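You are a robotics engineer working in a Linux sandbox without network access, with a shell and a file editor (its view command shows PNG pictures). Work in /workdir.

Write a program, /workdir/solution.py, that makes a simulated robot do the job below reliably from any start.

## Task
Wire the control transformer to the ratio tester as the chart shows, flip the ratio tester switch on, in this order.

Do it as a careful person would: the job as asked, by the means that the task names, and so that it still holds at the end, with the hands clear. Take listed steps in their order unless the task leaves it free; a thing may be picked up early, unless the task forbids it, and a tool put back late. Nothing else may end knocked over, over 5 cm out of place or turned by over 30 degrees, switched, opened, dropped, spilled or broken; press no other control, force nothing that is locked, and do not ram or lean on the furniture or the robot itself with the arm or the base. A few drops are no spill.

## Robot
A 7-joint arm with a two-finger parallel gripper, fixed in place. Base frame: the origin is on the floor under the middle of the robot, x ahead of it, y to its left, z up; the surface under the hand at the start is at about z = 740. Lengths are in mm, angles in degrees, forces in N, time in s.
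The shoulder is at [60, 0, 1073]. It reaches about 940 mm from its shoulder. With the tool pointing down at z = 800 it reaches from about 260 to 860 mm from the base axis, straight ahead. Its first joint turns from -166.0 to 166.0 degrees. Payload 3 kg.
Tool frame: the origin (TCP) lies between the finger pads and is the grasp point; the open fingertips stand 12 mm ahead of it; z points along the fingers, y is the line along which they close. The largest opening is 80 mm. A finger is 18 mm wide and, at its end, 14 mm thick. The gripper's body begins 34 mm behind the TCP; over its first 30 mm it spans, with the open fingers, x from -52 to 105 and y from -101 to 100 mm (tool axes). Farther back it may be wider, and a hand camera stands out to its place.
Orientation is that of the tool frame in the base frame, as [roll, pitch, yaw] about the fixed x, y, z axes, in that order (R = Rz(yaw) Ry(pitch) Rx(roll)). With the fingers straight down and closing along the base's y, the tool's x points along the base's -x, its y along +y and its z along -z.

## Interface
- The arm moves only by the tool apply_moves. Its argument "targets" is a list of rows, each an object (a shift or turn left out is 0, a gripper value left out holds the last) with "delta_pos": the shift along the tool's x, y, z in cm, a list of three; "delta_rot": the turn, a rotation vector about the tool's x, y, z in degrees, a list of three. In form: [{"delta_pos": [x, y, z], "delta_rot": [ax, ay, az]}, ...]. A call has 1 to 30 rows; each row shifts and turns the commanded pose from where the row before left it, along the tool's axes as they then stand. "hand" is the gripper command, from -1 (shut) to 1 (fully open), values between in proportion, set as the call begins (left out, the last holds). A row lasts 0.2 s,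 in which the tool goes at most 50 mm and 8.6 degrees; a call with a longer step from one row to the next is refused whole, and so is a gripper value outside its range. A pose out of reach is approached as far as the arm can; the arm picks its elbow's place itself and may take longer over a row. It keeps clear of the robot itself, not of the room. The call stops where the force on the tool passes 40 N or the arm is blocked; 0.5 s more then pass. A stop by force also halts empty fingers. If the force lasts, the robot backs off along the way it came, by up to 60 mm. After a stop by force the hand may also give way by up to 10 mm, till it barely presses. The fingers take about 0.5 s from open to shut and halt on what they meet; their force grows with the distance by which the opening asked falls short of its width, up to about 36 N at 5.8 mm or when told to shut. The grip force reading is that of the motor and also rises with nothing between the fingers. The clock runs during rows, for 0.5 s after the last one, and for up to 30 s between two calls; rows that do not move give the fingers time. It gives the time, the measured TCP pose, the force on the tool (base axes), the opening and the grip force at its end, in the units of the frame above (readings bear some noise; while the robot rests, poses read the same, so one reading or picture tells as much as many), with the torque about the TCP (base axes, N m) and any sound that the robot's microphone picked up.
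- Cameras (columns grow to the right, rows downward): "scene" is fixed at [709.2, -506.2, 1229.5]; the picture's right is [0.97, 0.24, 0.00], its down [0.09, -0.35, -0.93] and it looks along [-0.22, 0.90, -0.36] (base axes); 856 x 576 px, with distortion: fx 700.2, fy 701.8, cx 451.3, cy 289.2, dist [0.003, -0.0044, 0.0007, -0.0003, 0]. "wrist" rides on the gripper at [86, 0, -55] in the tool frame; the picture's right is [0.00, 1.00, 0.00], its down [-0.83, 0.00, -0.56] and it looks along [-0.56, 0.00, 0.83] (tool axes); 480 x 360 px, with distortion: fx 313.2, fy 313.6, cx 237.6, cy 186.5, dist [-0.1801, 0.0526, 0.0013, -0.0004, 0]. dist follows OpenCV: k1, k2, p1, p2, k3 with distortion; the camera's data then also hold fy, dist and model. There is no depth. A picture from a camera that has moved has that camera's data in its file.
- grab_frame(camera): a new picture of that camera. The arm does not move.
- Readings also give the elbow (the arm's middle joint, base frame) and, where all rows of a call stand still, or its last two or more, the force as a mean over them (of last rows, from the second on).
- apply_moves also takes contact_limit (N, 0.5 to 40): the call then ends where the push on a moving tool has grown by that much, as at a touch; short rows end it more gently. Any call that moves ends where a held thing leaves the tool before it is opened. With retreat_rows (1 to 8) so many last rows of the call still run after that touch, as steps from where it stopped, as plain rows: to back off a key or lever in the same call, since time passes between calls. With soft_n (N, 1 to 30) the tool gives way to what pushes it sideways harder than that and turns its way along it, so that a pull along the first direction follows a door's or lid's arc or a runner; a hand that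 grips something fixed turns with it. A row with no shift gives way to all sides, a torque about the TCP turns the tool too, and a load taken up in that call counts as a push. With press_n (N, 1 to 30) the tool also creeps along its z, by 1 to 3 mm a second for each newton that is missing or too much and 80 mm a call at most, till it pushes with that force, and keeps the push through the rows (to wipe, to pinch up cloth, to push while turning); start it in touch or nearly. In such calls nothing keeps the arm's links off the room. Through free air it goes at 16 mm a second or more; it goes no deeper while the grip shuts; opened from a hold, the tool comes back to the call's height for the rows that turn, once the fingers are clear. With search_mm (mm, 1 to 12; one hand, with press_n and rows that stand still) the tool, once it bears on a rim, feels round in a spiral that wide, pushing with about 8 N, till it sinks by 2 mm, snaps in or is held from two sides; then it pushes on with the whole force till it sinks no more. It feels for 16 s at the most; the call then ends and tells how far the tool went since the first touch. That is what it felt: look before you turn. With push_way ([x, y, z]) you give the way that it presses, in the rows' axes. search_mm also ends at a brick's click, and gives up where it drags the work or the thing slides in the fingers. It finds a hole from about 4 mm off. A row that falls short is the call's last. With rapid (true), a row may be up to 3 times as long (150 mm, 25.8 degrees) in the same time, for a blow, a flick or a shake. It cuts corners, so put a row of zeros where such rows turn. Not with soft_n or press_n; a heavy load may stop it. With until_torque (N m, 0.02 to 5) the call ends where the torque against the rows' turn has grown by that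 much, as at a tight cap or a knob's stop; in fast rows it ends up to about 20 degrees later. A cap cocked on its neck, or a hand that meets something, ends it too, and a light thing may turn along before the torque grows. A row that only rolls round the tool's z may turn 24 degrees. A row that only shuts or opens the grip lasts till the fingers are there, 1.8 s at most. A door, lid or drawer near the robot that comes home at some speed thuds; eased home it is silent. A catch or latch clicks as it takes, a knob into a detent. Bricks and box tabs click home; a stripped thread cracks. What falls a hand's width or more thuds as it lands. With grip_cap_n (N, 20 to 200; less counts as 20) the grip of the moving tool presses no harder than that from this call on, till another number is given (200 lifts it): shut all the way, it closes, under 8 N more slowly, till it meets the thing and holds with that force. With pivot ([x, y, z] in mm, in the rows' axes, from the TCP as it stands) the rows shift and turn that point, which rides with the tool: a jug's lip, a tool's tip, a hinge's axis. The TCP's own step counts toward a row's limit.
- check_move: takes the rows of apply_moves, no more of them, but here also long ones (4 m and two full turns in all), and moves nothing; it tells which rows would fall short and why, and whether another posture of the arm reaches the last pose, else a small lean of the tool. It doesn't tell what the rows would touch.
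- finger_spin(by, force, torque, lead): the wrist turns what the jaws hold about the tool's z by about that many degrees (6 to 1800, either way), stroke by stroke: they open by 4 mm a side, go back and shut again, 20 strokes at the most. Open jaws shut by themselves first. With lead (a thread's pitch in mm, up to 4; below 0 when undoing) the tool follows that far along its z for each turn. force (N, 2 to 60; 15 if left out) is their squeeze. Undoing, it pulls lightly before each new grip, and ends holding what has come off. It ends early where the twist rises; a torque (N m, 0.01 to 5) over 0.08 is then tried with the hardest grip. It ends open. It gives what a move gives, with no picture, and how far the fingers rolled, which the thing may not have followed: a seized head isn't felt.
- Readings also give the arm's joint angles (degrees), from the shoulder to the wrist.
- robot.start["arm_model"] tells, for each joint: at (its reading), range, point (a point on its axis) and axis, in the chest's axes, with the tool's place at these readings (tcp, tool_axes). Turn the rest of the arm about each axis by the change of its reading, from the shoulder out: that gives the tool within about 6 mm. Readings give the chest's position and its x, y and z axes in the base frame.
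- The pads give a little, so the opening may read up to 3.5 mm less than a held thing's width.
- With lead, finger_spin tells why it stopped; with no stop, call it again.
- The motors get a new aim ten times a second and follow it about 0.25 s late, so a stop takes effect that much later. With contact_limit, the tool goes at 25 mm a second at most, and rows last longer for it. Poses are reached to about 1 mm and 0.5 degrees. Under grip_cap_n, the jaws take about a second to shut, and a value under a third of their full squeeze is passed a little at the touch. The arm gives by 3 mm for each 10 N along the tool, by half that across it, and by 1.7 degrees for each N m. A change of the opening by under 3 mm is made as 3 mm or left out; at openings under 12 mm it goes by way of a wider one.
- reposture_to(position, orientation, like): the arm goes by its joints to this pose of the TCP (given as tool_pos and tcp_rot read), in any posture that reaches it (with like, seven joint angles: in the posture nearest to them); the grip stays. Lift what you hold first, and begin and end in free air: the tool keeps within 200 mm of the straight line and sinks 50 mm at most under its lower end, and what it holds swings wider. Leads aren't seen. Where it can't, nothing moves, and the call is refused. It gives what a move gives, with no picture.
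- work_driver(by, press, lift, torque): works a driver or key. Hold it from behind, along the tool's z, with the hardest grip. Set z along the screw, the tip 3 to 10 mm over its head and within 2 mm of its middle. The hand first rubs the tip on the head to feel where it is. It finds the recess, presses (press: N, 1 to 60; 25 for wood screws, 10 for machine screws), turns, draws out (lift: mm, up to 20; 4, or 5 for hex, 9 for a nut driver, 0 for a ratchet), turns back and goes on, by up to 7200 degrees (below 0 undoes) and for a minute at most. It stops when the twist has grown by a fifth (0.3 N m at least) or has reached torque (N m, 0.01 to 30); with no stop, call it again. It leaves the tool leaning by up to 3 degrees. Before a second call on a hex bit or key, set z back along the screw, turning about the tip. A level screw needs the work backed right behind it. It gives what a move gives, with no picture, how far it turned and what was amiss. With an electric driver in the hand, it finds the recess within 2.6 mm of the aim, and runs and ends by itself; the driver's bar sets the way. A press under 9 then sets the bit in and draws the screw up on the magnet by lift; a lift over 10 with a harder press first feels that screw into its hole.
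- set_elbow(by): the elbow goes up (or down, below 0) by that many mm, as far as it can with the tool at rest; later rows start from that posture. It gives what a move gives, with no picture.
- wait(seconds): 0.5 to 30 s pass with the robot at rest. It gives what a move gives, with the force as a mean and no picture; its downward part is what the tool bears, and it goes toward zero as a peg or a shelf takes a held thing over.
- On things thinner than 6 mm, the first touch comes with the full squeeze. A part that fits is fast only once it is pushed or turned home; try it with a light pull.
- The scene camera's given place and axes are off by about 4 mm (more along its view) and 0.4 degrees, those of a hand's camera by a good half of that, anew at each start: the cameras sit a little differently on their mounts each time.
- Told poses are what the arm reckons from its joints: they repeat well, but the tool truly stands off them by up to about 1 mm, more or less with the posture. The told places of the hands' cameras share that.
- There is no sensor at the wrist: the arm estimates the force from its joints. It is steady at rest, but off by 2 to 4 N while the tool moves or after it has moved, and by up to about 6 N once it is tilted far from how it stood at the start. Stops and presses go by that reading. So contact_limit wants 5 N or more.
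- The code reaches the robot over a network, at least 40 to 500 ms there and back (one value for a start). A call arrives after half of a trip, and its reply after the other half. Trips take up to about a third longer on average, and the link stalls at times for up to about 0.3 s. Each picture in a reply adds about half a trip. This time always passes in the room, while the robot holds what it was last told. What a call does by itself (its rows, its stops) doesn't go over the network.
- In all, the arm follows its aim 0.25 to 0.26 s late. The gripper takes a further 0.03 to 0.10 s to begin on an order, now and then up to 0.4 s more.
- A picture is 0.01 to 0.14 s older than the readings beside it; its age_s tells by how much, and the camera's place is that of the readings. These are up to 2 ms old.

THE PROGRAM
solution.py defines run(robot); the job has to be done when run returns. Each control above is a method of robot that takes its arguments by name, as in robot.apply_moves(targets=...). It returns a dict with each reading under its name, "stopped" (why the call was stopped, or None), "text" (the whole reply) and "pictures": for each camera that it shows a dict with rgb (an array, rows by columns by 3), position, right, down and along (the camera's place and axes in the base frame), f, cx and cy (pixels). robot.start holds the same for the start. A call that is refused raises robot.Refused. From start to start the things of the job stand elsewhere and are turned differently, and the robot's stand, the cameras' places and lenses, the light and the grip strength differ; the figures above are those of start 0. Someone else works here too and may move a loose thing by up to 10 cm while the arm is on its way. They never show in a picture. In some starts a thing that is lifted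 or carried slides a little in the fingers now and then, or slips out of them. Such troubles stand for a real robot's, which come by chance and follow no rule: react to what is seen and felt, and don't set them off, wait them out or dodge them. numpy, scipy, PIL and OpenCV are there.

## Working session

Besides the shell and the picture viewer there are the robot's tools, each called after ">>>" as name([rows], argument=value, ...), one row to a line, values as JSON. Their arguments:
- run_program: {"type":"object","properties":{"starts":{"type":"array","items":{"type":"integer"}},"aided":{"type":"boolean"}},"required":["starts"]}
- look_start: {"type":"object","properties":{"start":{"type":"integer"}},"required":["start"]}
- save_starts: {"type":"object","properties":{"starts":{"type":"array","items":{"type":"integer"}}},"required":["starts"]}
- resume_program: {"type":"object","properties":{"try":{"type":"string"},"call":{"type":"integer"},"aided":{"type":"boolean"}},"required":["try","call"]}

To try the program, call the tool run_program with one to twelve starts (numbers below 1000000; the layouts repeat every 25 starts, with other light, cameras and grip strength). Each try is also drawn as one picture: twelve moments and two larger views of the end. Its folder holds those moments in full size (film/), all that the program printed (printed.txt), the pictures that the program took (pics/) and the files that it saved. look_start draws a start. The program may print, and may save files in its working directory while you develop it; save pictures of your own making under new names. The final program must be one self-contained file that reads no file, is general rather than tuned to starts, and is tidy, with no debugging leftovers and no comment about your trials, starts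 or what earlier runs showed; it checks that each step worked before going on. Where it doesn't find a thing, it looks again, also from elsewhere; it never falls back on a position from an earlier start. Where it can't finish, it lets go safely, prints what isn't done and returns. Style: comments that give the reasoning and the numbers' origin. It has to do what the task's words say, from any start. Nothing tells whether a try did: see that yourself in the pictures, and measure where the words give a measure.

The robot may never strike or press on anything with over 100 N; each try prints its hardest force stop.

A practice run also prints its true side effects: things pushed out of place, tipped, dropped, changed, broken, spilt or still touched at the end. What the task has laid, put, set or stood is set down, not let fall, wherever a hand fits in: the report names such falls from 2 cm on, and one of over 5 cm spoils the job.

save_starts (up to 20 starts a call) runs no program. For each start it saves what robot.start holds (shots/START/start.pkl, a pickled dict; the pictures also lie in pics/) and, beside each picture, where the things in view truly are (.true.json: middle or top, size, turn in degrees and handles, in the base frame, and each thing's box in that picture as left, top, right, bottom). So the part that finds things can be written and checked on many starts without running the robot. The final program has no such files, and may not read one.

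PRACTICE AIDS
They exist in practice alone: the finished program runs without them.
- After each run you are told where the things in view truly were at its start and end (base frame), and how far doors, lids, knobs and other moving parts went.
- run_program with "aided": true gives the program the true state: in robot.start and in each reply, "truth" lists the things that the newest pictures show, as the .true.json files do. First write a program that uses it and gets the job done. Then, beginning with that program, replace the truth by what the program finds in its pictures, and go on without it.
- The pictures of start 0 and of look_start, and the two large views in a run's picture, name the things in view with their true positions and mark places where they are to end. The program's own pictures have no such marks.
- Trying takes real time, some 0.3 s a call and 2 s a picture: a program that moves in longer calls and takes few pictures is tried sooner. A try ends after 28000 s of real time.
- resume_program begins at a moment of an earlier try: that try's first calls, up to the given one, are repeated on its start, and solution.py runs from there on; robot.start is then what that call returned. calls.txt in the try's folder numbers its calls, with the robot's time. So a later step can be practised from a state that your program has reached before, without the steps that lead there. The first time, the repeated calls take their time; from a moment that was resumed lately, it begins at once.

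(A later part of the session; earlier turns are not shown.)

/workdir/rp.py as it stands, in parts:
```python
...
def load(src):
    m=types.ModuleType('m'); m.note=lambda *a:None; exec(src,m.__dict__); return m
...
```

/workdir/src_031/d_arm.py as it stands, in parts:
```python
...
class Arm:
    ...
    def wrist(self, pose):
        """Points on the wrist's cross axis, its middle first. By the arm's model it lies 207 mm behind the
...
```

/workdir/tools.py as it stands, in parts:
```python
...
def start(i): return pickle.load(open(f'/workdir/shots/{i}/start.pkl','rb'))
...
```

>>> run_program(starts=[300,308,311,313,314,317,319,320,321,322,323,324])

```text
start 300: the program ran to its end; ended at 727 s after 482 calls; force stops 0; side effects: none; picture: runs/031_start300/film.png
truly, at the start (base frame, mm): red test lead middle [673.0, 88.0, 742.0]; red plug middle [695.0, 225.0, 746.0], turned -19.0 degrees; red plug middle [742.0, 208.0, 746.0], turned -19.0 degrees; black test lead middle [77.0, 614.0, 742.0]; black plug middle [183.0, 702.0, 746.0], turned -61.0 degrees; black plug middle [208.0, 658.0, 746.0], turned -61.0 degrees; yellow test lead middle [780.0, 214.0, 742.0]; yellow plug middle [860.0, 325.0, 746.0], turned -81.0 degrees; yellow plug middle [868.0, 275.0, 746.0], turned -81.0 degrees; blue test lead middle [244.0, 631.0, 742.0]; blue plug middle [310.0, 755.0, 746.0], turned -44.0 degrees; blue plug middle [346.0, 720.0, 746.0], turned -44.0 degrees; ratio tester switch middle [502.0, 531.0, 862.0], turned to -25.0 degrees (shut -25.0, open 25.0)
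truly, at the end (base frame, mm): red test lead middle [379.0, 418.0, 769.0]; red plug middle [383.0, 574.0, 790.0], turned -45.0 degrees; red plug middle [497.0, 357.0, 790.0], turned -40.0 degrees; black test lead middle [401.0, 384.0, 768.0]; black plug middle [524.0, 336.0, 790.0], turned -39.0 degrees; black plug middle [411.0, 545.0, 790.0], turned -44.0 degrees; yellow test lead middle [473.0, 337.0, 783.0]; yellow plug middle [439.0, 516.0, 790.0], turned -45.0 degrees; yellow plug middle [612.0, 264.0, 790.0], turned -40.0 degrees; blue test lead middle [483.0, 348.0, 764.0]; blue plug middle [468.0, 489.0, 790.0], turned -45.0 degrees; blue plug middle [560.0, 307.0, 790.0], turned -39.0 degrees; ratio tester switch middle [516.0, 544.0, 862.0], turned to 25.0 degrees (shut -25.0, open 25.0); control transformer middle [610.0, 379.0, 802.0], turned -39.0 degrees
truly, parts that move: ratio tester switch turns from -25 (shut) to 25 (open) degrees: -25 at the start, -25 to 25 on the way, 25 at the end
Done: all four leads are connected and the tester is switched on.

start 308: the program ran to its end; ended at 883 s after 529 calls; force stops 0; side effects: none; picture: runs/031_start308/film.png
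truly, at the start (base frame, mm): red test lead middle [546.0, 152.0, 742.0]; red plug middle [574.0, 287.0, 746.0], turned -22.0 degrees; red plug middle [621.0, 268.0, 746.0], turned -22.0 degrees; black test lead middle [220.0, 699.0, 742.0]; black plug middle [269.0, 829.0, 746.0], turned -31.0 degrees; black plug middle [312.0, 803.0, 746.0], turned -31.0 degrees; yellow test lead middle [747.0, 164.0, 742.0]; yellow plug middle [818.0, 282.0, 746.0], turned -41.0 degrees; yellow plug middle [856.0, 249.0, 746.0], turned -41.0 degrees; blue test lead middle [337.0, 614.0, 742.0]; blue plug middle [362.0, 744.0, 746.0], turned -11.0 degrees; blue plug middle [411.0, 735.0, 746.0], turned -11.0 degrees; ratio tester switch middle [502.0, 531.0, 862.0], turned to -25.0 degrees (shut -25.0, open 25.0)
truly, at the end (base frame, mm): red test lead middle [428.0, 437.0, 767.0]; red plug middle [582.0, 444.0, 790.0], turned -45.0 degrees; red plug middle [382.0, 573.0, 790.0], turned -44.0 degrees; black test lead middle [438.0, 415.0, 771.0]; black plug middle [606.0, 419.0, 790.0], turned -46.0 degrees; black plug middle [411.0, 545.0, 790.0], turned -45.0 degrees; yellow test lead middle [503.0, 358.0, 776.0]; yellow plug middle [686.0, 338.0, 790.0], turned -46.0 degrees; yellow plug middle [440.0, 517.0, 790.0], turned -45.0 degrees; blue test lead middle [479.0, 380.0, 773.0]; blue plug middle [468.0, 489.0, 790.0], turned -44.0 degrees; blue plug middle [639.0, 387.0, 790.0], turned -60.0 degrees; ratio tester switch middle [516.0, 544.0, 862.0], turned to 25.0 degrees (shut -25.0, open 25.0); control transformer middle [697.0, 453.0, 802.0], turned -45.0 degrees
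truly, parts that move: ratio tester switch turns from -25 (shut) to 25 (open) degrees: -25 at the start, -25 to 25 on the way, 25 at the end
Trying again: the blue lead can't be reached.
Trying again: the hand was stopped (stopped in row 4: the force on the tool changed by as much as was asked; the commanded pose now lies on the row's line, as far along as the tool got).
Done: all four leads are connected and the tester is switched on.

start 311: the program ran to its end; ended at 701 s after 488 calls; force stops 0; side effects: none; picture: runs/031_start311/film.png
truly, at the start (base frame, mm): red test lead middle [451.0, 194.0, 742.0]; red plug middle [549.0, 291.0, 747.0], turned -55.0 degrees; red plug middle [577.0, 251.0, 746.0], turned -55.0 degrees; black test lead middle [-44.0, 681.0, 742.0]; black plug middle [81.0, 740.0, 746.0], turned -75.0 degrees; black plug middle [94.0, 692.0, 746.0], turned -75.0 degrees; yellow test lead middle [616.0, 316.0, 742.0]; yellow plug middle [742.0, 373.0, 746.0], turned -76.0 degrees; yellow plug middle [754.0, 324.0, 746.0], turned -76.0 degrees; blue test lead middle [181.0, 714.0, 742.0]; blue plug middle [265.0, 826.0, 746.0], turned -55.0 degrees; blue plug middle [294.0, 786.0, 746.0], turned -55.0 degrees; ratio tester switch middle [432.0, 601.0, 862.0], turned to -25.0 degrees (shut -25.0, open 25.0); control transformer middle [625.0, 526.0, 802.0], turned -70.0 degrees
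truly, at the end (base frame, mm): red test lead middle [331.0, 559.0, 772.0]; red plug middle [516.0, 564.0, 790.0], turned -69.0 degrees; red plug middle [312.0, 644.0, 790.0], turned -45.0 degrees; black test lead middle [370.0, 496.0, 766.0]; black plug middle [529.0, 533.0, 790.0], turned -69.0 degrees; black plug middle [340.0, 616.0, 790.0], turned -45.0 degrees; yellow test lead middle [408.0, 428.0, 764.0]; yellow plug middle [569.0, 426.0, 790.0], turned -70.0 degrees; yellow plug middle [369.0, 588.0, 790.0], turned 135.0 degrees; blue test lead middle [395.0, 444.0, 762.0]; blue plug middle [545.0, 489.0, 790.0], turned -70.0 degrees; blue plug middle [397.0, 560.0, 790.0], turned -45.0 degrees; ratio tester switch middle [445.0, 615.0, 862.0], turned to 25.0 degrees (shut -25.0, open 25.0); control transformer middle [625.0, 526.0, 802.0], turned -70.0 degrees
truly, parts that move: ratio tester switch turns from -25 (shut) to 25 (open) degrees: -25 at the start, -25 to 25 on the way, 25 at the end
Done: all four leads are connected and the tester is switched on.

start 313: the program ran to its end; ended at 662 s after 423 calls; force stops 0; side effects: none; picture: runs/031_start313/film.png
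truly, at the start (base frame, mm): red test lead middle [480.0, 105.0, 742.0]; red plug middle [512.0, 239.0, 746.0], turned -24.0 degrees; red plug middle [558.0, 219.0, 746.0], turned -24.0 degrees; black test lead middle [-77.0, 635.0, 742.0]; black plug middle [51.0, 685.0, 746.0], turned -79.0 degrees; black plug middle [61.0, 636.0, 746.0], turned -79.0 degrees; yellow test lead middle [679.0, 156.0, 742.0]; yellow plug middle [796.0, 228.0, 746.0], turned -69.0 degrees; yellow plug middle [815.0, 182.0, 746.0], turned -69.0 degrees; blue test lead middle [189.0, 480.0, 742.0]; blue plug middle [218.0, 615.0, 746.0], turned -23.0 degrees; blue plug middle [265.0, 596.0, 746.0], turned -23.0 degrees; ratio tester switch middle [431.0, 531.0, 862.0], turned to -25.0 degrees (shut -25.0, open 25.0)
truly, at the end (base frame, mm): red test lead middle [355.0, 440.0, 768.0]; red plug middle [521.0, 440.0, 790.0], turned -60.0 degrees; red plug middle [312.0, 574.0, 790.0], turned -45.0 degrees; black test lead middle [372.0, 406.0, 768.0]; black plug middle [539.0, 411.0, 790.0], turned -60.0 degrees; black plug middle [340.0, 545.0, 790.0], turned -45.0 degrees; yellow test lead middle [418.0, 343.0, 776.0]; yellow plug middle [597.0, 313.0, 790.0], turned -60.0 degrees; yellow plug middle [368.0, 517.0, 790.0], turned -45.0 degrees; blue test lead middle [394.0, 340.0, 762.0]; blue plug middle [397.0, 489.0, 790.0], turned -45.0 degrees; blue plug middle [562.0, 371.0, 790.0], turned -60.0 degrees; ratio tester switch middle [445.0, 544.0, 862.0], turned to 25.0 degrees (shut -25.0, open 25.0); control transformer middle [635.0, 421.0, 802.0], turned -59.0 degrees
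truly, parts that move: ratio tester switch turns from -25 (shut) to 25 (open) degrees: -25 at the start, -25 to 25 on the way, 25 at the end
Done: all four leads are connected and the tester is switched on.

start 314: the program ran to its end; ended at 654 s after 447 calls; force stops 0; side effects: none; picture: runs/031_start314/film.png
truly, at the start (base frame, mm): red test lead middle [474.0, 244.0, 742.0]; red plug middle [603.0, 292.0, 746.0], turned -80.0 degrees; red plug middle [612.0, 243.0, 746.0], turned -80.0 degrees; black test lead middle [94.0, 728.0, 742.0]; black plug middle [202.0, 814.0, 746.0], turned -62.0 degrees; black plug middle [226.0, 770.0, 746.0], turned -62.0 degrees; yellow test lead middle [775.0, 228.0, 742.0]; yellow plug middle [832.0, 354.0, 746.0], turned -35.0 degrees; yellow plug middle [873.0, 326.0, 746.0], turned -35.0 degrees; blue test lead middle [252.0, 708.0, 742.0]; blue plug middle [370.0, 779.0, 746.0], turned -69.0 degrees; blue plug middle [388.0, 732.0, 746.0], turned -69.0 degrees; ratio tester switch middle [538.0, 566.0, 862.0], turned to -25.0 degrees (shut -25.0, open 25.0)
truly, at the end (base frame, mm): red test lead middle [429.0, 500.0, 768.0]; red plug middle [596.0, 495.0, 790.0], turned -80.0 degrees; red plug middle [419.0, 609.0, 790.0], turned -45.0 degrees; black test lead middle [443.0, 451.0, 767.0]; black plug middle [601.0, 461.0, 790.0], turned -80.0 degrees; black plug middle [447.0, 581.0, 790.0], turned -45.0 degrees; yellow test lead middle [467.0, 398.0, 766.0]; yellow plug middle [619.0, 349.0, 790.0], turned -81.0 degrees; yellow plug middle [475.0, 553.0, 790.0], turned -45.0 degrees; blue test lead middle [463.0, 403.0, 762.0]; blue plug middle [609.0, 416.0, 790.0],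 turned -81.0 degrees; blue plug middle [503.0, 524.0, 790.0], turned -45.0 degrees; ratio tester switch middle [551.0, 579.0, 862.0], turned to 25.0 degrees (shut -25.0, open 25.0); control transformer middle [695.0, 436.0, 802.0], turned -81.0 degrees
truly, parts that move: ratio tester switch turns from -25 (shut) to 25 (open) degrees: -25 at the start, -25 to 25 on the way, 25 at the end
Done: all four leads are connected and the tester is switched on.

start 317: the program ran to its end; ended at 733 s after 511 calls; force stops 0; side effects: none; picture: runs/031_start317/film.png
truly, at the start (base frame, mm): red test lead middle [596.0, 77.0, 742.0]; red plug middle [680.0, 185.0, 746.0], turned -48.0 degrees; red plug middle [714.0, 150.0, 746.0], turned -52.0 degrees; black test lead middle [89.0, 699.0, 742.0]; black plug middle [207.0, 770.0, 746.0], turned -69.0 degrees; black plug middle [225.0, 724.0, 746.0], turned -69.0 degrees; yellow test lead middle [555.0, -5.0, 742.0]; yellow plug middle [623.0, 109.0, 746.0], turned -46.0 degrees; yellow plug middle [670.0, 79.0, 746.0], turned -46.0 degrees; blue test lead middle [216.0, 662.0, 742.0]; blue plug middle [308.0, 768.0, 746.0], turned -60.0 degrees; blue plug middle [333.0, 725.0, 746.0], turned -60.0 degrees; ratio tester switch middle [467.0, 495.0, 862.0], turned to -25.0 degrees (shut -25.0, open 25.0)
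truly, at the end (base frame, mm): red test lead middle [332.0, 398.0, 767.0]; red plug middle [482.0, 401.0, 790.0], turned -67.0 degrees; red plug middle [348.0, 539.0, 790.0], turned -45.0 degrees; black test lead middle [344.0, 374.0, 768.0]; black plug middle [495.0, 369.0, 790.0], turned -67.0 degrees; black plug middle [375.0, 510.0, 790.0], turned -45.0 degrees; yellow test lead middle [395.0, 319.0, 767.0]; yellow plug middle [542.0, 265.0, 790.0], turned -67.0 degrees; yellow plug middle [404.0, 482.0, 790.0], turned -45.0 degrees; blue test lead middle [375.0, 332.0, 763.0]; blue plug middle [514.0, 327.0, 790.0], turned -67.0 degrees; blue plug middle [433.0, 454.0, 790.0], turned -45.0 degrees; ratio tester switch middle [480.0, 509.0, 862.0], turned to 25.0 degrees (shut -25.0, open 25.0); control transformer middle [593.0, 368.0, 802.0], turned -66.0 degrees
truly, parts that move: ratio tester switch turns from -25 (shut) to 25 (open) degrees: -25 at the start, -25 to 25 on the way, 25 at the end
Done: all four leads are connected and the tester is switched on.

start 319: the program ran to its end; ended at 807 s after 480 calls; force stops 0; side effects: none; picture: runs/031_start319/film.png
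truly, at the start (base frame, mm): red test lead middle [768.0, 169.0, 742.0]; red plug middle [797.0, 305.0, 746.0], turned -23.0 degrees; red plug middle [843.0, 284.0, 746.0], turned -23.0 degrees; black test lead middle [176.0, 698.0, 742.0]; black plug middle [293.0, 771.0, 746.0], turned -48.0 degrees; yellow test lead middle [768.0, 32.0, 742.0]; yellow plug middle [866.0, 134.0, 746.0], turned -48.0 degrees; yellow plug middle [874.0, 105.0, 746.0], turned -56.0 degrees; blue test lead middle [204.0, 560.0, 742.0]; blue plug middle [271.0, 681.0, 746.0], turned -39.0 degrees; blue plug middle [310.0, 649.0, 746.0], turned -39.0 degrees; ratio tester switch middle [502.0, 531.0, 862.0], turned to -25.0 degrees (shut -25.0, open 25.0); control transformer middle [633.0, 364.0, 802.0], turned -52.0 degrees
truly, at the end (base frame, mm): red test lead middle [373.0, 389.0, 773.0]; red plug middle [518.0, 368.0, 790.0], turned -52.0 degrees; red plug middle [382.0, 573.0, 790.0], turned -45.0 degrees; black test lead middle [399.0, 388.0, 766.0]; black plug middle [538.0, 340.0, 790.0], turned -53.0 degrees; black plug middle [411.0, 545.0, 790.0], turned -45.0 degrees; yellow test lead middle [454.0, 333.0, 777.0]; yellow plug middle [609.0, 251.0, 790.0], turned -53.0 degrees; yellow plug middle [439.0, 517.0, 790.0], turned -45.0 degrees; blue test lead middle [435.0, 337.0, 765.0]; blue plug middle [566.0, 304.0, 790.0], turned -52.0 degrees; blue plug middle [467.0, 488.0, 790.0], turned -45.0 degrees; ratio tester switch middle [516.0, 544.0, 862.0], turned to 25.0 degrees (shut -25.0, open 25.0); control transformer middle [633.0, 364.0, 802.0], turned -52.0 degrees
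truly, parts that move: ratio tester switch turns from -25 (shut) to 25 (open) degrees: -25 at the start, -25 to 25 on the way, 25 at the end
Trying again: the fingers did not get hold of the yellow lead.
Done: all four leads are connected and the tester is switched on.

start 320: the program ran to its end; ended at 938 s after 573 calls; force stops 1, the hardest at 40 N; side effects: none; picture: runs/031_start320/film.png
truly, at the start (base frame, mm): red test lead middle [564.0, 57.0, 742.0]; red plug middle [648.0, 166.0, 746.0], turned -48.0 degrees; red plug middle [681.0, 129.0, 746.0], turned -48.0 degrees; black test lead middle [96.0, 660.0, 742.0]; black plug middle [161.0, 782.0, 746.0], turned -39.0 degrees; black plug middle [200.0, 751.0, 746.0], turned -39.0 degrees; yellow test lead middle [792.0, 113.0, 742.0]; yellow plug middle [854.0, 236.0, 746.0], turned -37.0 degrees; yellow plug middle [894.0, 206.0, 746.0], turned -37.0 degrees; blue test lead middle [234.0, 385.0, 742.0]; blue plug middle [283.0, 514.0, 746.0], turned -31.0 degrees; blue plug middle [325.0, 488.0, 746.0], turned -31.0 degrees; ratio tester switch middle [467.0, 495.0, 862.0], turned to -25.0 degrees (shut -25.0, open 25.0)
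truly, at the end (base frame, mm): red test lead middle [401.0, 427.0, 770.0]; red plug middle [565.0, 429.0, 790.0], turned -51.0 degrees; red plug middle [347.0, 538.0, 790.0], turned -45.0 degrees; black test lead middle [420.0, 378.0, 772.0]; black plug middle [587.0, 403.0, 790.0], turned -51.0 degrees; black plug middle [376.0, 510.0, 790.0], turned -45.0 degrees; yellow test lead middle [471.0, 326.0, 776.0]; yellow plug middle [404.0, 482.0, 790.0], turned -45.0 degrees; blue test lead middle [496.0, 336.0, 778.0]; blue plug middle [432.0, 453.0, 790.0], turned -45.0 degrees; blue plug middle [616.0, 368.0, 790.0], turned -51.0 degrees; ratio tester switch middle [480.0, 509.0, 862.0], turned to 25.0 degrees (shut -25.0, open 25.0); control transformer middle [681.0, 428.0, 802.0], turned -51.0 degrees
truly, parts that move: ratio tester switch turns from -25 (shut) to 25 (open) degrees: -25 at the start, -25 to 25 on the way, 25 at the end
Trying again: the hand was stopped (stopped in row 2: the force on the tool changed by as much as was asked; the commanded pose now lies on the row's line, as far along as the tool got).
Trying again: the hand was stopped (stopped in row 3: the force on the tool changed by as much as was asked; the commanded pose now lies on the row's line, as far along as the tool got).
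Done: all four leads are connected and the tester is switched on.

start 321: the program ran to its end; ended at 712 s after 450 calls; force stops 0; side effects: none; picture: runs/031_start321/film.png
truly, at the start (base frame, mm): red test lead middle [751.0, 101.0, 746.0]; red plug middle [757.0, 237.0, 746.0], turned -13.0 degrees; red plug middle [806.0, 225.0, 746.0], turned -13.0 degrees; black test lead middle [-50.0, 605.0, 742.0]; black plug middle [71.0, 672.0, 746.0], turned -72.0 degrees; black plug middle [87.0, 624.0, 746.0], turned -72.0 degrees; yellow test lead middle [587.0, 61.0, 742.0]; yellow plug middle [718.0, 104.0, 746.0], turned -82.0 degrees; yellow plug middle [724.0, 54.0, 746.0], turned -82.0 degrees; blue test lead middle [204.0, 560.0, 742.0]; blue plug middle [227.0, 696.0, 746.0], turned -20.0 degrees; blue plug middle [274.0, 679.0, 746.0], turned -20.0 degrees; ratio tester switch middle [432.0, 460.0, 862.0], turned to -25.0 degrees (shut -25.0, open 25.0)
truly, at the end (base frame, mm): red test lead middle [325.0, 341.0, 770.0]; red plug middle [458.0, 359.0, 790.0], turned -57.0 degrees; red plug middle [313.0, 503.0, 790.0], turned -44.0 degrees; black test lead middle [320.0, 333.0, 774.0]; black plug middle [477.0, 330.0, 790.0], turned -56.0 degrees; black plug middle [341.0, 475.0, 790.0], turned -45.0 degrees; yellow test lead middle [380.0, 277.0, 773.0]; yellow plug middle [540.0, 236.0, 790.0], turned -57.0 degrees; yellow plug middle [369.0, 447.0, 790.0], turned -45.0 degrees; blue test lead middle [367.0, 291.0, 770.0]; blue plug middle [397.0, 418.0, 790.0], turned -45.0 degrees; blue plug middle [501.0, 292.0, 790.0], turned 123.0 degrees; ratio tester switch middle [445.0, 473.0, 862.0], turned to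 25.0 degrees (shut -25.0, open 25.0); control transformer middle [573.0, 346.0, 802.0], turned -56.0 degrees
truly, parts that move: ratio tester switch turns from -25 (shut) to 25 (open) degrees: -25 at the start, -25 to 25 on the way, 25 at the end
Done: all four leads are connected and the tester is switched on.

start 322: the program ran to its end; ended at 714 s after 424 calls; force stops 0; side effects: none; picture: runs/031_start322/film.png
truly, at the start (base frame, mm): red test lead middle [512.0, 84.0, 742.0]; red plug middle [515.0, 222.0, 746.0], turned -11.0 degrees; red plug middle [564.0, 212.0, 746.0], turned -11.0 degrees; black test lead middle [-65.0, 625.0, 742.0]; black plug middle [17.0, 736.0, 746.0], turned -47.0 degrees; black plug middle [51.0, 699.0, 746.0], turned -47.0 degrees; yellow test lead middle [580.0, 22.0, 742.0]; yellow plug middle [606.0, 157.0, 746.0], turned -21.0 degrees; yellow plug middle [652.0, 139.0, 746.0], turned -21.0 degrees; blue test lead middle [150.0, 616.0, 742.0]; blue plug middle [160.0, 753.0, 746.0], turned -15.0 degrees; blue plug middle [208.0, 741.0, 746.0], turned -15.0 degrees; ratio tester switch middle [396.0, 566.0, 862.0], turned to -25.0 degrees (shut -25.0, open 25.0)
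truly, at the end (base frame, mm): red test lead middle [296.0, 479.0, 767.0]; red plug middle [453.0, 497.0, 790.0], turned -56.0 degrees; red plug middle [277.0, 609.0, 790.0], turned -45.0 degrees; black test lead middle [317.0, 446.0, 767.0]; black plug middle [473.0, 469.0, 790.0], turned -56.0 degrees; black plug middle [305.0, 581.0, 790.0], turned -45.0 degrees; yellow test lead middle [373.0, 408.0, 779.0]; yellow plug middle [334.0, 553.0, 790.0], turned -45.0 degrees; yellow plug middle [537.0, 376.0, 790.0], turned -56.0 degrees; blue test lead middle [359.0, 402.0, 767.0]; blue plug middle [361.0, 524.0, 790.0], turned -44.0 degrees; blue plug middle [499.0, 432.0, 790.0], turned -56.0 degrees; ratio tester switch middle [410.0, 580.0, 862.0], turned to 25.0 degrees (shut -25.0, open 25.0); control transformer middle [568.0, 486.0, 802.0], turned -55.0 degrees
truly, parts that move: ratio tester switch turns from -25 (shut) to 25 (open) degrees: -25 at the start, -25 to 25 on the way, 25 at the end
Done: all four leads are connected and the tester is switched on.

start 323: the program ran to its end; ended at 852 s after 497 calls; force stops 0; side effects: none; picture: runs/031_start323/film.png
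truly, at the start (base frame, mm): red test lead middle [482.0, 147.0, 742.0]; red plug middle [589.0, 234.0, 746.0], turned -61.0 degrees; red plug middle [613.0, 190.0, 746.0], turned -61.0 degrees; black test lead middle [165.0, 655.0, 744.0]; black plug middle [220.0, 786.0, 746.0], turned -33.0 degrees; black plug middle [257.0, 753.0, 746.0], turned -34.0 degrees; yellow test lead middle [778.0, 77.0, 742.0]; yellow plug middle [847.0, 197.0, 746.0], turned -40.0 degrees; yellow plug middle [885.0, 164.0, 746.0], turned -40.0 degrees; blue test lead middle [182.0, 616.0, 744.0]; blue plug middle [306.0, 676.0, 746.0], turned -74.0 degrees; blue plug middle [319.0, 627.0, 746.0], turned -67.0 degrees; ratio tester switch middle [467.0, 495.0, 862.0], turned to -25.0 degrees (shut -25.0, open 25.0)
truly, at the end (base frame, mm): red test lead middle [376.0, 394.0, 757.0]; red plug middle [522.0, 383.0, 790.0], turned -44.0 degrees; red plug middle [348.0, 538.0, 790.0], turned -44.0 degrees; black test lead middle [399.0, 361.0, 779.0]; black plug middle [546.0, 359.0, 790.0], turned -44.0 degrees; black plug middle [376.0, 510.0, 790.0], turned -45.0 degrees; yellow test lead middle [453.0, 312.0, 774.0]; yellow plug middle [629.0, 281.0, 790.0], turned -44.0 degrees; yellow plug middle [404.0, 482.0, 789.0], turned -45.0 degrees; blue test lead middle [444.0, 347.0, 766.0]; blue plug middle [433.0, 454.0, 790.0], turned -44.0 degrees; blue plug middle [580.0, 328.0, 790.0], turned -44.0 degrees; ratio tester switch middle [480.0, 509.0, 862.0], turned to 25.0 degrees (shut -25.0, open 25.0); control transformer middle [636.0, 396.0, 802.0], turned -44.0 degrees
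truly, parts that move: ratio tester switch turns from -25 (shut) to 25 (open) degrees: -25 at the start, -25 to 25 on the way, 25 at the end
Done: all four leads are connected and the tester is switched on.

start 324: the program ran to its end; ended at 782 s after 518 calls; force stops 0; side effects: none; picture: runs/031_start324/film.png
truly, at the start (base frame, mm): red test lead middle [599.0, 198.0, 742.0]; red plug middle [730.0, 239.0, 746.0], turned -83.0 degrees; red plug middle [736.0, 189.0, 746.0], turned -83.0 degrees; black test lead middle [184.0, 549.0, 742.0]; black plug middle [272.0, 655.0, 746.0], turned -50.0 degrees; black plug middle [304.0, 617.0, 746.0], turned -50.0 degrees; yellow test lead middle [779.0, 121.0, 742.0]; yellow plug middle [906.0, 174.0, 746.0], turned -78.0 degrees; yellow plug middle [917.0, 126.0, 746.0], turned -78.0 degrees; blue test lead middle [315.0, 729.0, 742.0]; blue plug middle [429.0, 802.0, 746.0], turned -65.0 degrees; blue plug middle [450.0, 757.0, 746.0], turned -65.0 degrees; ratio tester switch middle [573.0, 531.0, 862.0], turned to -25.0 degrees (shut -25.0, open 25.0)
truly, at the end (base frame, mm): red test lead middle [410.0, 438.0, 775.0]; red plug middle [453.0, 573.0, 790.0], turned -45.0 degrees; red plug middle [544.0, 390.0, 790.0], turned -58.0 degrees; black test lead middle [479.0, 398.0, 757.0]; black plug middle [482.0, 546.0, 790.0], turned -45.0 degrees; black plug middle [562.0, 361.0, 790.0], turned -58.0 degrees; yellow test lead middle [478.0, 330.0, 770.0]; yellow plug middle [622.0, 265.0, 790.0], turned -58.0 degrees; yellow plug middle [510.0, 517.0, 789.0], turned 135.0 degrees; blue test lead middle [472.0, 351.0, 763.0]; blue plug middle [587.0, 323.0, 790.0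], turned -58.0 degrees; blue plug middle [538.0, 488.0, 790.0], turned -45.0 degrees; ratio tester switch middle [587.0, 544.0, 862.0], turned to 25.0 degrees (shut -25.0, open 25.0); control transformer middle [659.0, 375.0, 802.0], turned -58.0 degrees
truly, parts that move: ratio tester switch turns from -25 (shut) to 25 (open) degrees: -25 at the start, -25 to 25 on the way, 25 at the end
Trying again: the fingers did not get hold of the black lead.
Done: all four leads are connected and the tester is switched on.
```

```bash
cd /workdir && python - <<'E'
import numpy as np
R={300:[(383,574),(411,545),(439,516),(468,489),(497,357),(524,336),(560,307),(612,264)],
308:[(382,573),(411,545),(440,517),(468,489),(582,444),(606,419),(639,387),(686,338)],
311:[(312,644),(340,616),(369,588),(397,560),(516,564),(529,533),(545,489),(569,426)],
313:[(312,574),(340,545),(368,517),(397,489),(521,440),(539,411),(562,371),(597,313)],
314:[(419,609),(447,581),(475,553),(503,524),(596,495),(601,461),(609,416),(619,349)],
317:[(348,539),(375,510),(404,482),(433,454),(482,401),(495,369),(514,327),(542,265)],
319:[(382,573),(411,545),(439,517),(467,488),(518,368),(538,340),(566,304),(609,251)],
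320:[(347,538),(376,510),(404,482),(432,453),(565,429),(587,403),(616,368),(np.nan,np.nan)],
321:[(313,503),(341,475),(369,447),(397,418),(458,359),(477,330),(501,292),(540,236)],
322:[(277,609),(305,581),(334,553),(361,524),(453,497),(473,469),(499,432),(537,376)],
323:[(348,538),(376,510),(404,482),(433,454),(522,383),(546,359),(580,328),(629,281)],
324:[(453,573),(482,546),(510,517),(538,488),(544,390),(562,361),(587,323),(622,265)]}
for k,v in R.items():
    v=np.array(v,float); d=np.linalg.norm(np.diff(v,axis=0),axis=1)
    print(k,np.round(d[:3]),np.round(d[4:]))
E
ls runs/031_start320/pics/*.png | tail -6
python - <<'E'
import cv2,glob,numpy as np
fs=sorted(glob.glob('/workdir/runs/031_start320/pics/*wrist.png'))[-4:]
ims=[cv2.imread(f) for f in fs]
cv2.imwrite('/workdir/v/p.png',np.vstack([np.hstack(ims[:2]),np.hstack(ims[2:])]))
E
grep -n -i -E 'stop|force' runs/031_start320/calls.txt | head; ls runs/031_start320
```

```text
300 [40. 40. 40.] [34. 46. 67.]
308 [40. 40. 40.] [35. 46. 68.]
311 [40. 40. 40.] [34. 47. 67.]
313 [40. 40. 40.] [34. 46. 68.]
314 [40. 40. 40.] [34. 46. 68.]
317 [40. 40. 40.] [35. 46. 68.]
319 [40. 40. 40.] [34. 46. 68.]
320 [40. 40. 40.] [34. 45. nan]
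321 [40. 40. 40.] [35. 45. 68.]
322 [40. 40. 40.] [34. 45. 68.]
323 [40. 40. 40.] [34. 46. 68.]
324 [40. 40. 40.] [34. 45. 68.]
runs/031_start320/pics/597_wrist.png
runs/031_start320/pics/611_wrist.png
runs/031_start320/pics/613_wrist.png
runs/031_start320/pics/615_wrist.png
runs/031_start320/pics/617_wrist.png
runs/031_start320/pics/623_wrist.png
calls.txt
film
film.png
pics
printed.txt
solution.py
```

View /workdir/v/p.png

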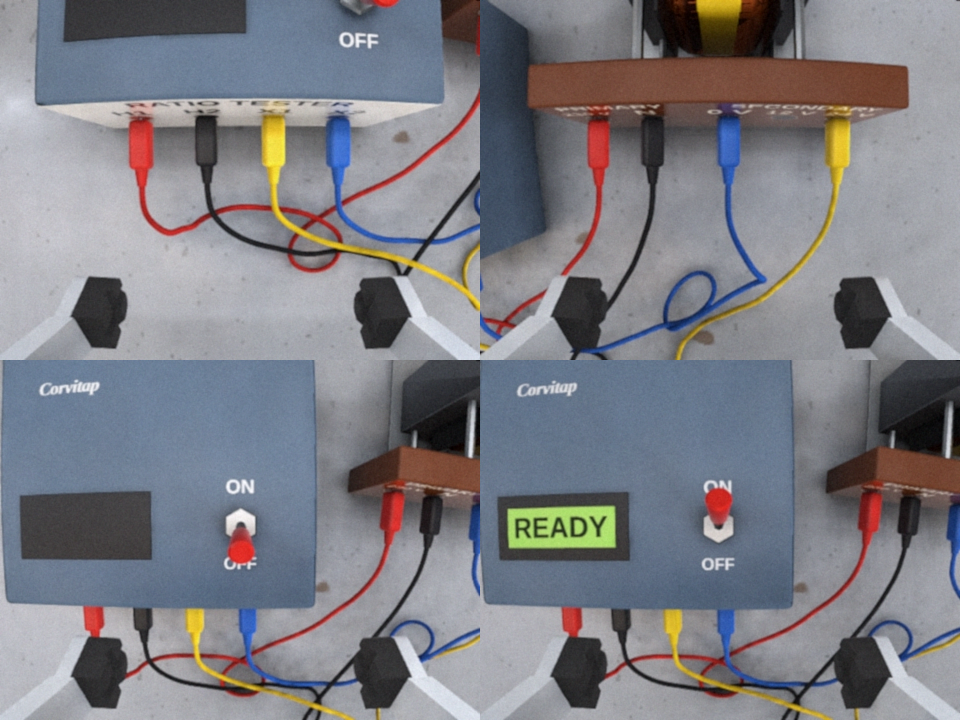

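View /workdir/runs/031_start320/film.png

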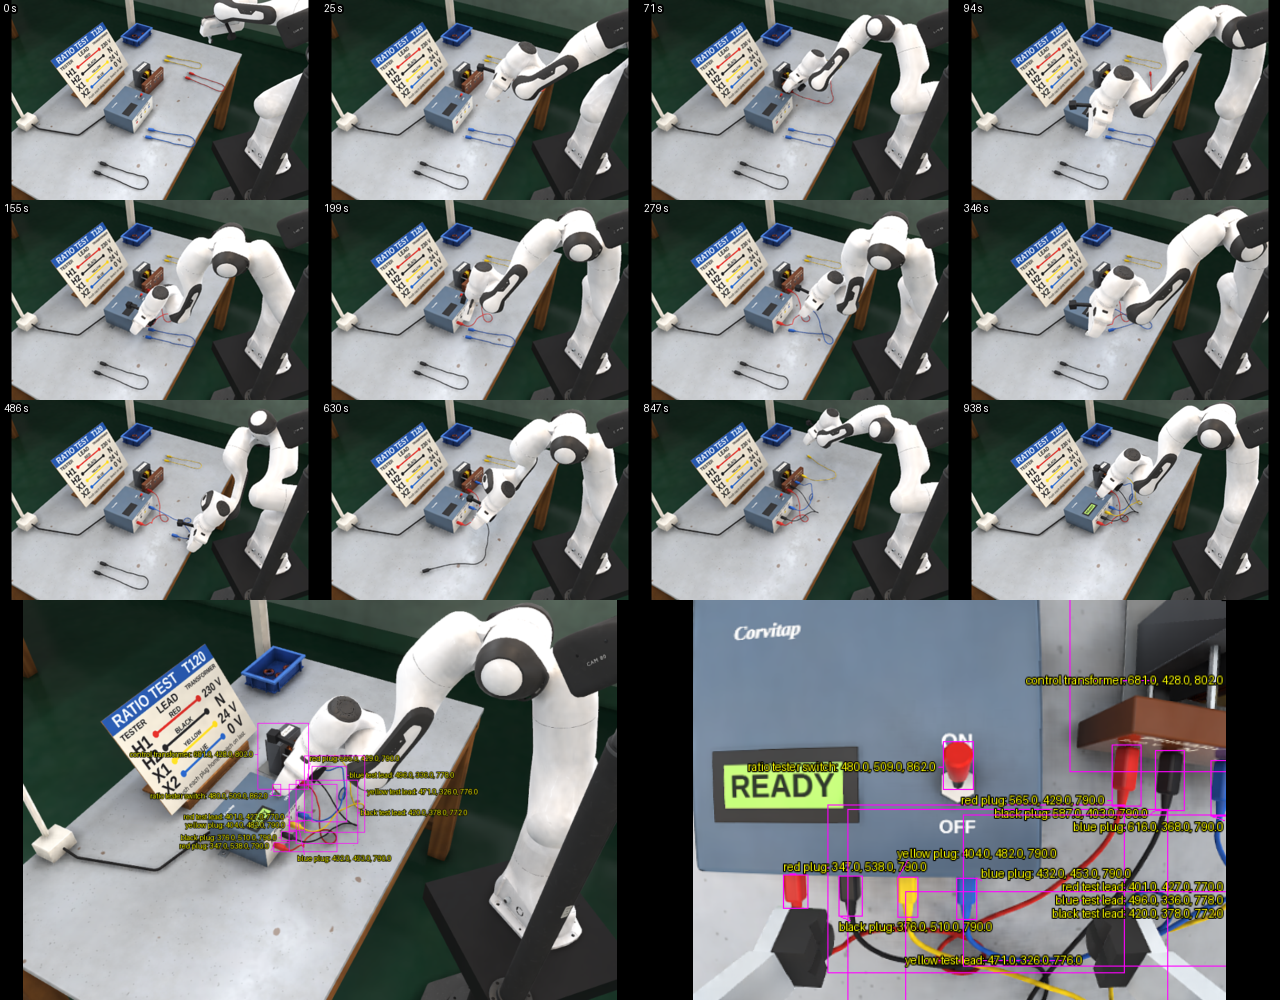

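```bash
cd /workdir && cat src/d_arm.py | sed -n 40,252p
```

```text
             skin((-13, 13), (-13, 13), (-13, 13)) @ turn((0, 1, 0), 34) + [94, 0, -67]]      # the camera
    for side in (-1, 1):
        for flare, zs in ((0, (-6, 12)), (6, (-15, -14)), (12, (-34, -23))):
            parts.append(skin((-9, 9), (opening / 2 + flare, opening / 2 + flare + 14), zs) * [1, side, 1])
    return np.vstack(parts)


class Arm:
    """Moves the tool through poses, checks that it got there, and takes pictures."""

    def __init__(self, robot):
        self.robot, self.reading = robot, robot.start
        chest = np.array(robot.start["chest axes"]).T
        self.shoulder = np.array(robot.start["chest position"]) + chest @ robot.start["arm_model"]["point"][0]
        self.mount_error, self.white, self.sounds = np.zeros(3), None, ""
        self.holding = 0.0              # the opening at which the fingers shut on something
        self.stuck = False              # whether the last attempt to raise the hand has failed
        self.command = self.tool        # rows go on from the commanded pose, which the readings don't give

    @property
    def tool(self):
        return (np.array(self.reading["tool_pos"], float),
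                Rotation.from_euler("xyz", self.reading["tcp_rot"], degrees=True).as_matrix())

    @property
    def pose(self):
        at, axes = self.tool
        left = -axes[:, 1]
        upright = Pose(at, heading_of(np.cross(left, UP)), 0.0, np.degrees(np.arcsin(left[2])))
        ahead, _, up = axes[:, 2] @ upright.frame
        return upright._replace(tilt=np.degrees(np.arctan2(ahead, -up)))

    @property
    def opening(self):
        return self.reading["width"]

    def bearing(self, point):
        return heading_of(point[:2] - self.shoulder[:2])

    def stop_heading(self, point):
        """The heading at which both stops of the last joint lie, give or take 16 degrees."""
        return self.bearing(point) + 60

    def unwound(self, pose):
        """The heading as the last joint reaches it without passing its stops."""
        stop = self.stop_heading(pose.at)
        return stop - (stop - pose.heading) % 360

    def swing(self, first, last):
        """The turn from one pose's heading to another's that avoids the last joint's stops. As their place
        is known only roughly, a small turn is never made the long way round."""
        angle = self.unwound(last) - self.unwound(first)
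        return wrap(angle) if abs(angle) > 335 else angle

    def between(self, first, last, share):
        return Pose(first.at + share * (last.at - first.at), first.heading + share * self.swing(first, last),
                    first.tilt + share * (last.tilt - first.tilt), first.roll + share * (last.roll - first.roll))

    def path(self, poses, step, degrees=7.0):
        """Places and axes from here through the poses, at most `step` mm and so many degrees apart."""
        path = []
        for first, last in zip((self.pose, *poses), poses):
            angles = [self.swing(first, last), last.tilt - first.tilt, last.roll - first.roll]
            count = int(max(np.linalg.norm(last.at - first.at) / step, np.linalg.norm(angles) / degrees)) + 1
            steps = [self.between(first, last, (index + 1) / count) for index in range(count)]
            path += [(pose.at, pose.axes) for pose in steps]
        return path

    def rows(self, path):
        return [{"delta_pos": ((at - at_before) @ before / 10).tolist(),
                 "delta_rot": Rotation.from_matrix(before.T @ axes).as_rotvec(degrees=True).tolist()}
                for (at_before, before), (at, axes) in zip((self.command, *path), path)]

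    def wrist(self, pose):
        """Points on the wrist's cross axis, its middle first. By the arm's model it lies 207 mm behind the
        TCP and 88 mm towards the shoulder; its housing juts out 90 mm to the side."""
        along = pose.axes[:, 2]
        flange = pose.at - 207 * along
        across = np.cross(along, self.shoulder - flange)
        across /= np.linalg.norm(across)
        return flange + 88 * np.cross(across, along) + np.outer((0, -45, 45, -90, 90), across)

    def reaches(self, *poses):
        """Whether the arm can rise, cross over, come down on the first pose and go on through the others."""
        if any(np.linalg.norm(self.wrist(pose)[0] - self.shoulder) > 715 for pose in poses):
            return False        # the stretched arm is 720 mm long
        rows = self.rows(self.path((self.pose.raised(CLEAR_Z), poses[0].raised(CLEAR_Z), *poses), 150, 25))
        try:
            return "every row is in reach" in self.robot.check_move(targets=rows)["text"]
        except self.robot.Refused:
            return False

    def lag(self, at, axes):
        """How far the tool is from a place and its axes: mm and degrees."""
        at_now, axes_now = self.tool
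        return np.array([np.linalg.norm(at - at_now), np.degrees(Rotation.from_matrix(axes.T @ axes_now).magnitude())])

    def is_at(self, pose, within=3.0):
        return self.lag(pose.at, pose.axes).max() < within

    def send(self, path, opening=None, **options):
        """One call of the arm; tells whether it got through. Keeps track of the commanded pose and of sounds."""
        if opening is not None:
            options["hand"], self.holding = opening / 40 - 1, 0.0
        (at, axes), height = path[-1], self.pose.at[2]
        try:
            self.reading = self.robot.apply_moves(targets=self.rows(path), **options)
        except self.robot.Refused as refusal:
            self.command = self.tool
            raise Trouble(f"a move was refused: {refusal}")
        self.sounds += self.reading.get("heard") or ""
        # 40 N bend the arm by less than 15 mm and 5 degrees, so more than that means a joint's stop.
        through = (not self.reading["stopped"] and "out of reach" not in self.reading["text"]
                   and (self.lag(at, axes) < (15, 5)).all())
        if not through:                     # a stop sets the command to where the tool is
            self.command = self.tool
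        elif np.linalg.norm(self.reading["ft_force"]) > 6:
            self.command = at, axes         # pressing: the command lies beyond the tool
        else:                               # in free air the readings even out what a stop has left
            at_now, axes_now = self.tool
            twist = Rotation.from_matrix(axes.T @ axes_now).as_rotvec()
            self.command = at + (at_now - at) / 4, axes @ Rotation.from_rotvec(twist / 4).as_matrix()
        if self.opening < self.holding / 2:
            self.holding = 0.0
            raise Trouble("the lead has slipped out of the fingers")
        if "leant" in self.reading["text"] and at[2] < height - 2:      # the force stops don't feel the arm's links
            raise Trouble("the arm has touched something on its way down")
        return through

    def try_move(self, *poses, step=40.0, **options):
        """Goes through the poses till something stops it; tells whether something did."""
        path = self.path(poses, step)
        if (self.lag(*self.command) > (8, 1.5)).any():      # else the first row would be too long
            path.insert(0, self.tool)
        while path and self.send(path[:30], **options):
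            path = path[30:]
        return bool(self.reading["stopped"])

    def move(self, *poses, within=3.0, **options):
        if not self.try_move(*poses, **options) and not self.is_at(poses[-1], within):
            self.try_move(poses[-1], **options)
        if not self.is_at(poses[-1], within):
            raise Trouble(f"the hand was stopped ({self.reading['stopped'] or 'short of its aim'})")

    def travel(self, pose, opening):
        """Takes the empty hand up, clear of the instruments, and over to a pose at that height or above."""
        if self.try_move(self.pose.raised(CLEAR_Z), pose, opening=opening):
            raise Trouble(f"the hand was stopped ({self.reading['stopped']})")
        if not self.is_at(pose):        # a joint has come to its stop
            note("travel short", pose, self.reading["joint angles"])
            self.straighten()
            self.move(pose)

    def unwind(self):
        """The shoulder or the wrist may swing round where their joints pass through a straight line. They
        are then close to their stops, and little is in reach."""
        pose = self.pose
        bearing = self.bearing(pose.at)
        first, _, third, _, fifth, _, last = self.reading["joint angles"]
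        plain_last = bearing - self.unwound(pose) - 180     # the last joint's angle with the elbow straight up
        if max(abs(first - bearing), abs(third)) > 60 or abs(fifth) > 90 or abs(last - plain_last) > 100:
            self.straighten()

    def straighten(self):
        """Goes back to the plain elbow-up posture."""
        pose, bearing = self.pose, float(np.clip(self.bearing(self.pose.at), -120, 120))
        high = CLEAR_Z + 100        # a move by joints may sag 50 mm on the way, and roll the hand

        def rest(reach, heading, aside=0):
            return Pose(at_height(self.shoulder + reach * way(bearing + aside), high), heading, 0)

        self.try_move(pose.raised(CLEAR_Z))
        # With the wrist swung round, the hand may rise only if it leans out further; with the first joint
        # at its stop, only if it goes outwards and away from that stop.
        ways_up = [pose.raised(high)._replace(tilt=pose.tilt + lean) for lean in (0, 15, 30)]
        if self.pose.at[2] > CLEAR_Z - 5:
            ways_up.append(rest(620, pose.heading, -30 * np.sign(self.reading["joint angles"][0] - bearing)))
        for way_up in ways_up:
            if self.pose.at[2] < high - 20:
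                self.try_move(way_up)
        # A hand that stays stuck is folded up near the robot, away from the instruments: less height will do.
        if self.pose.at[2] < (CLEAR_Z - 5 if self.stuck else CLEAR_Z + 50):
            self.stuck = True
            raise Trouble("the hand could not be raised")
        self.stuck = False
        self.try_move(rest(480, pose.heading))      # the upper arm stands upright there and can swing back freely
        for reach, skew in itertools.product((600, 520, 440), (-45, -135)):
            target = rest(reach, bearing + skew)
            try:
                self.reading = self.robot.reposture_to(
                    position=target.at.tolist(), like=[bearing, 15, 0, 120, 0, 45, -180.0 - skew],
                    orientation=Rotation.from_matrix(target.axes).as_euler("xyz", degrees=True).tolist())
            except self.robot.Refused:
                continue
            self.command = self.tool
            note("straightened", reach, skew, self.reading["joint angles"])
            if not self.reading["stopped"]:
                return
            break
        raise Trouble("the arm could not be straightened")

    def grip(self, opening):
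        """Opens or shuts the fingers in place; gives the opening reached."""
        self.send([self.command], opening)
        if opening == 0 and self.opening > 0.8:
            self.holding = self.opening
        return self.opening

    def picture(self):
        picture = self.robot.grab_frame(camera="wrist")["pictures"]["wrist"]
        view = View(picture, self.tool, self.opening, self.mount_error, self.white)
        self.white = view.white
        return view
```

```bash
cd /workdir && python - <<'E'
import glob,pickle
for f in sorted(glob.glob('runs/02[0158]_*/log.pkl')):
    st,L=pickle.load(open(f,'rb'))
    for i,(n,k,o) in enumerate(L,1):
        s=o.get('stopped') if isinstance(o,dict) else None
        if s and 'as much as was asked' not in s:
            print(f,i,n,s[:110],o['tool_pos'],o['ft_force'])
E
python - <<'E'
rows=[l.split() for l in open('/workdir/runs/031_start320/calls.txt')]
print(rows[:3])
t=0;out=[]
for r in rows:
    try: n=int(r[0]); tt=float(r[1])
    except: continue
    nm={'apply_moves':'a','check_move':'c','grab_frame':'G'}.get(r[3],r[3])
    out.append((f'\n{n}@{tt:.0f} G' if nm=='G' else nm+(f'{tt-t:.1f}' if nm=='a' else ''))); t=tt
import re
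s=' '.join(out)
print('\n'.join(l for l in s.split('\n') if len(l.split())>5))
E
```

```text
runs/025_start113/log.pkl 155 apply_moves stopped in row 3: the arm was blocked; the commanded pose is now the measured one [137.1, 445.0, 892.9] [0.7, 0.4, -0.9]
[['1', '0.2', 's', 'grab_frame'], ['2', '2.1', 's', 'apply_moves'], ['3', '2.4', 's', 'grab_frame']]
22@31 G c c c c c c c c c c c c a2.2 
36@38 G c c a1.2 a1.6 a1.6 a1.1 a1.2 
47@61 G a3.7 a1.2 a1.2 a0.9 a2.0 a1.8 a1.6 a1.5 a1.0 a1.5 a1.8 c a3.0 
70@92 G a1.5 a1.8 reposture_to c c c c c c c a4.4 
82@106 G c c a1.7 a1.3 a1.6 a1.2 a1.1 
93@141 G a3.7 a1.1 a1.5 a1.0 a2.0 a1.7 a1.6 a1.6 a1.0 a1.1 a1.8 c a2.4 
116@172 G c c c c c c c c c c a6.7 
128@183 G a2.0 a1.4 a1.8 reposture_to c c c a5.4 a1.4 a1.6 a1.2 c c a3.0 a2.4 a1.2 a3.5 a1.3 a3.6 a6.4 a3.1 a2.2 
163@247 G c c c c c c c c c a2.5 
174@253 G a1.4 a1.5 a1.8 reposture_to c c a3.0 a1.5 a1.6 a1.2 a1.0 
189@280 G a3.7 a1.2 a1.1 a1.0 a2.2 a1.8 a1.5 a1.0 a1.2 a1.8 c a3.2 
211@310 G c c c c c a3.7 
227@326 G a1.3 a1.6 a1.8 reposture_to c a2.2 
249@355 G a1.4 a1.5 a1.8 reposture_to c c a5.9 a1.4 a1.6 a1.6 c c a3.6 a3.1 a1.1 a3.5 a1.4 a3.6 a6.4 a3.1 a2.5 
283@420 G c c c c c a2.7 
296@433 G a1.5 a1.8 reposture_to c a2.4 
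311@453 G a1.2 a1.6 a1.7 reposture_to c c c c a5.5 a1.5 a1.6 a1.0 a7.3 a4.2 a1.4 a1.2 a3.7 a1.3 a3.6 a6.4 a4.4 a1.0 a1.4 a1.3 reposture_to c a2.4 
343@521 G a1.3 a1.5 a1.7 reposture_to c c a5.2 a1.6 a1.5 a1.2 a1.0 
358@557 G a3.8 a1.0 a1.1 a1.0 a2.0 a1.8 a1.4 a0.9 a1.2 a1.8 a1.0 a1.5 a1.8 reposture_to c a2.7 
384@595 G c c c c c c c c c c a2.2 
396@601 G c c a1.1 a1.6 a1.6 a1.2 a0.9 
407@631 G a3.9 a1.0 a1.1 a1.0 a2.2 a1.8 a1.5 a1.6 a1.6 a1.0 a1.1 a1.8 a1.0 a1.3 a1.3 a1.4 reposture_to c a3.5 
436@676 G c c c c c a5.1 
443@683 G c c a1.4 a1.5 a1.7 a1.2 a1.0 
454@721 G a3.9 a1.2 a1.1 a1.0 a2.2 a1.8 a1.6 a1.7 a1.8 a2.3 a1.0 a1.5 a1.0 a1.2 a0.9 a1.2 a1.4 a1.5 a1.0 a1.2 a1.8 c a3.2 
487@768 G c c c c c c c c a6.0 
497@777 G c c a2.0 a2.3 a1.6 a1.2 a1.0 
508@806 G a3.7 a1.2 a1.4 a1.0 a1.9 a1.6 a1.6 a1.6 a1.5 a1.0 a1.5 a1.8 c a2.7 
532@839 G c c c a5.2 
537@846 G c c a1.7 a1.7 a1.6 a1.2 a1.2 
548@890 G a3.7 a1.0 a1.1 a1.0 a2.0 a1.6 a1.5 a1.4 a1.0 a1.2 a1.9 a6.8 
567@927 G a2.1 a1.2 a3.8 a1.6 a2.0 
```

```bash
cd /workdir && cat > solution.py <<'E'
def run(robot):
    print(robot.start["text"][:600])
E
```

```text
(no output)
```

>>> resume_program(try="031_start320", call=464)

```text
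start 320: the program ran to its end; ended at 739 s after 0 calls; force stops 1, the hardest at 40 N; side effects: ratio black lead a is still touched; picture: runs/032_start320/film.png
truly, at the start (base frame, mm): red test lead middle [564.0, 57.0, 742.0]; red plug middle [648.0, 166.0, 746.0], turned -48.0 degrees; red plug middle [681.0, 129.0, 746.0], turned -48.0 degrees; black test lead middle [96.0, 660.0, 742.0]; black plug middle [161.0, 782.0, 746.0], turned -39.0 degrees; black plug middle [200.0, 751.0, 746.0], turned -39.0 degrees; yellow test lead middle [792.0, 113.0, 742.0]; yellow plug middle [854.0, 236.0, 746.0], turned -37.0 degrees; yellow plug middle [894.0, 206.0, 746.0], turned -37.0 degrees; blue test lead middle [234.0, 385.0, 742.0]; blue plug middle [283.0, 514.0, 746.0], turned -31.0 degrees; blue plug middle [325.0, 488.0, 746.0], turned -31.0 degrees; ratio tester switch middle [467.0, 495.0, 862.0], turned to -25.0 degrees (shut -25.0, open 25.0)
truly, at the end (base frame, mm): red test lead middle [401.0, 427.0, 770.0]; red plug middle [565.0, 429.0, 790.0], turned -51.0 degrees; red plug middle [347.0, 538.0, 790.0], turned -45.0 degrees; black test lead middle [418.0, 377.0, 772.0]; black plug middle [584.0, 402.0, 789.0], turned -51.0 degrees; black plug middle [376.0, 510.0, 790.0], turned -45.0 degrees; yellow test lead middle [792.0, 113.0, 742.0]; blue test lead middle [496.0, 336.0, 778.0]; blue plug middle [432.0, 453.0, 790.0], turned -45.0 degrees; blue plug middle [616.0, 368.0, 790.0], turned -51.0 degrees; ratio tester switch middle [467.0, 495.0, 862.0], turned to -25.0 degrees (shut -25.0, open 25.0); control transformer middle [681.0, 428.0, 802.0], turned -51.0 degrees
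truly, parts that move: ratio tester switch turns from -25 (shut) to 25 (open) degrees: -25 at the start, -25 to -25 on the way, -25 at the end
time: 739.3
tool_pos: [580.9, 394.7, 797.6]
tcp_rot: [-158.4, -21.9, 31.0]
ft_force: [-3.8, -0.9, 2.5]
ft_torque: [-0.18, -0.25, -0.22]
width: 12.1
finger_force: 33.5
joint angles: [-7.4, 50.6, 39.5, 115.3, -28.1, 6.5, -171.6]
elbow: [348.9, 14.9, 1224.1]
joints allow a turn about the tool's z of: [360.0, -60.0]
chest position: [-0.1, -0.1, 1073.0]
chest axes: [[1.0, 0.0, 0.0001], [0.0, 1.0, 0.0001], [-0.0001, -0.0001, 1.0]]
stops so far: 1, the hardest at 40 N
stopped in row 7: the force on the tool passed its limit at 40 N (the readings are from after the stop); the commanded pose is now the
```

```bash
cd /workdir && cp final_031.py solution.py && cmp solution.py runs/031_start320/solution.py && echo restored
```

```text
restored
```

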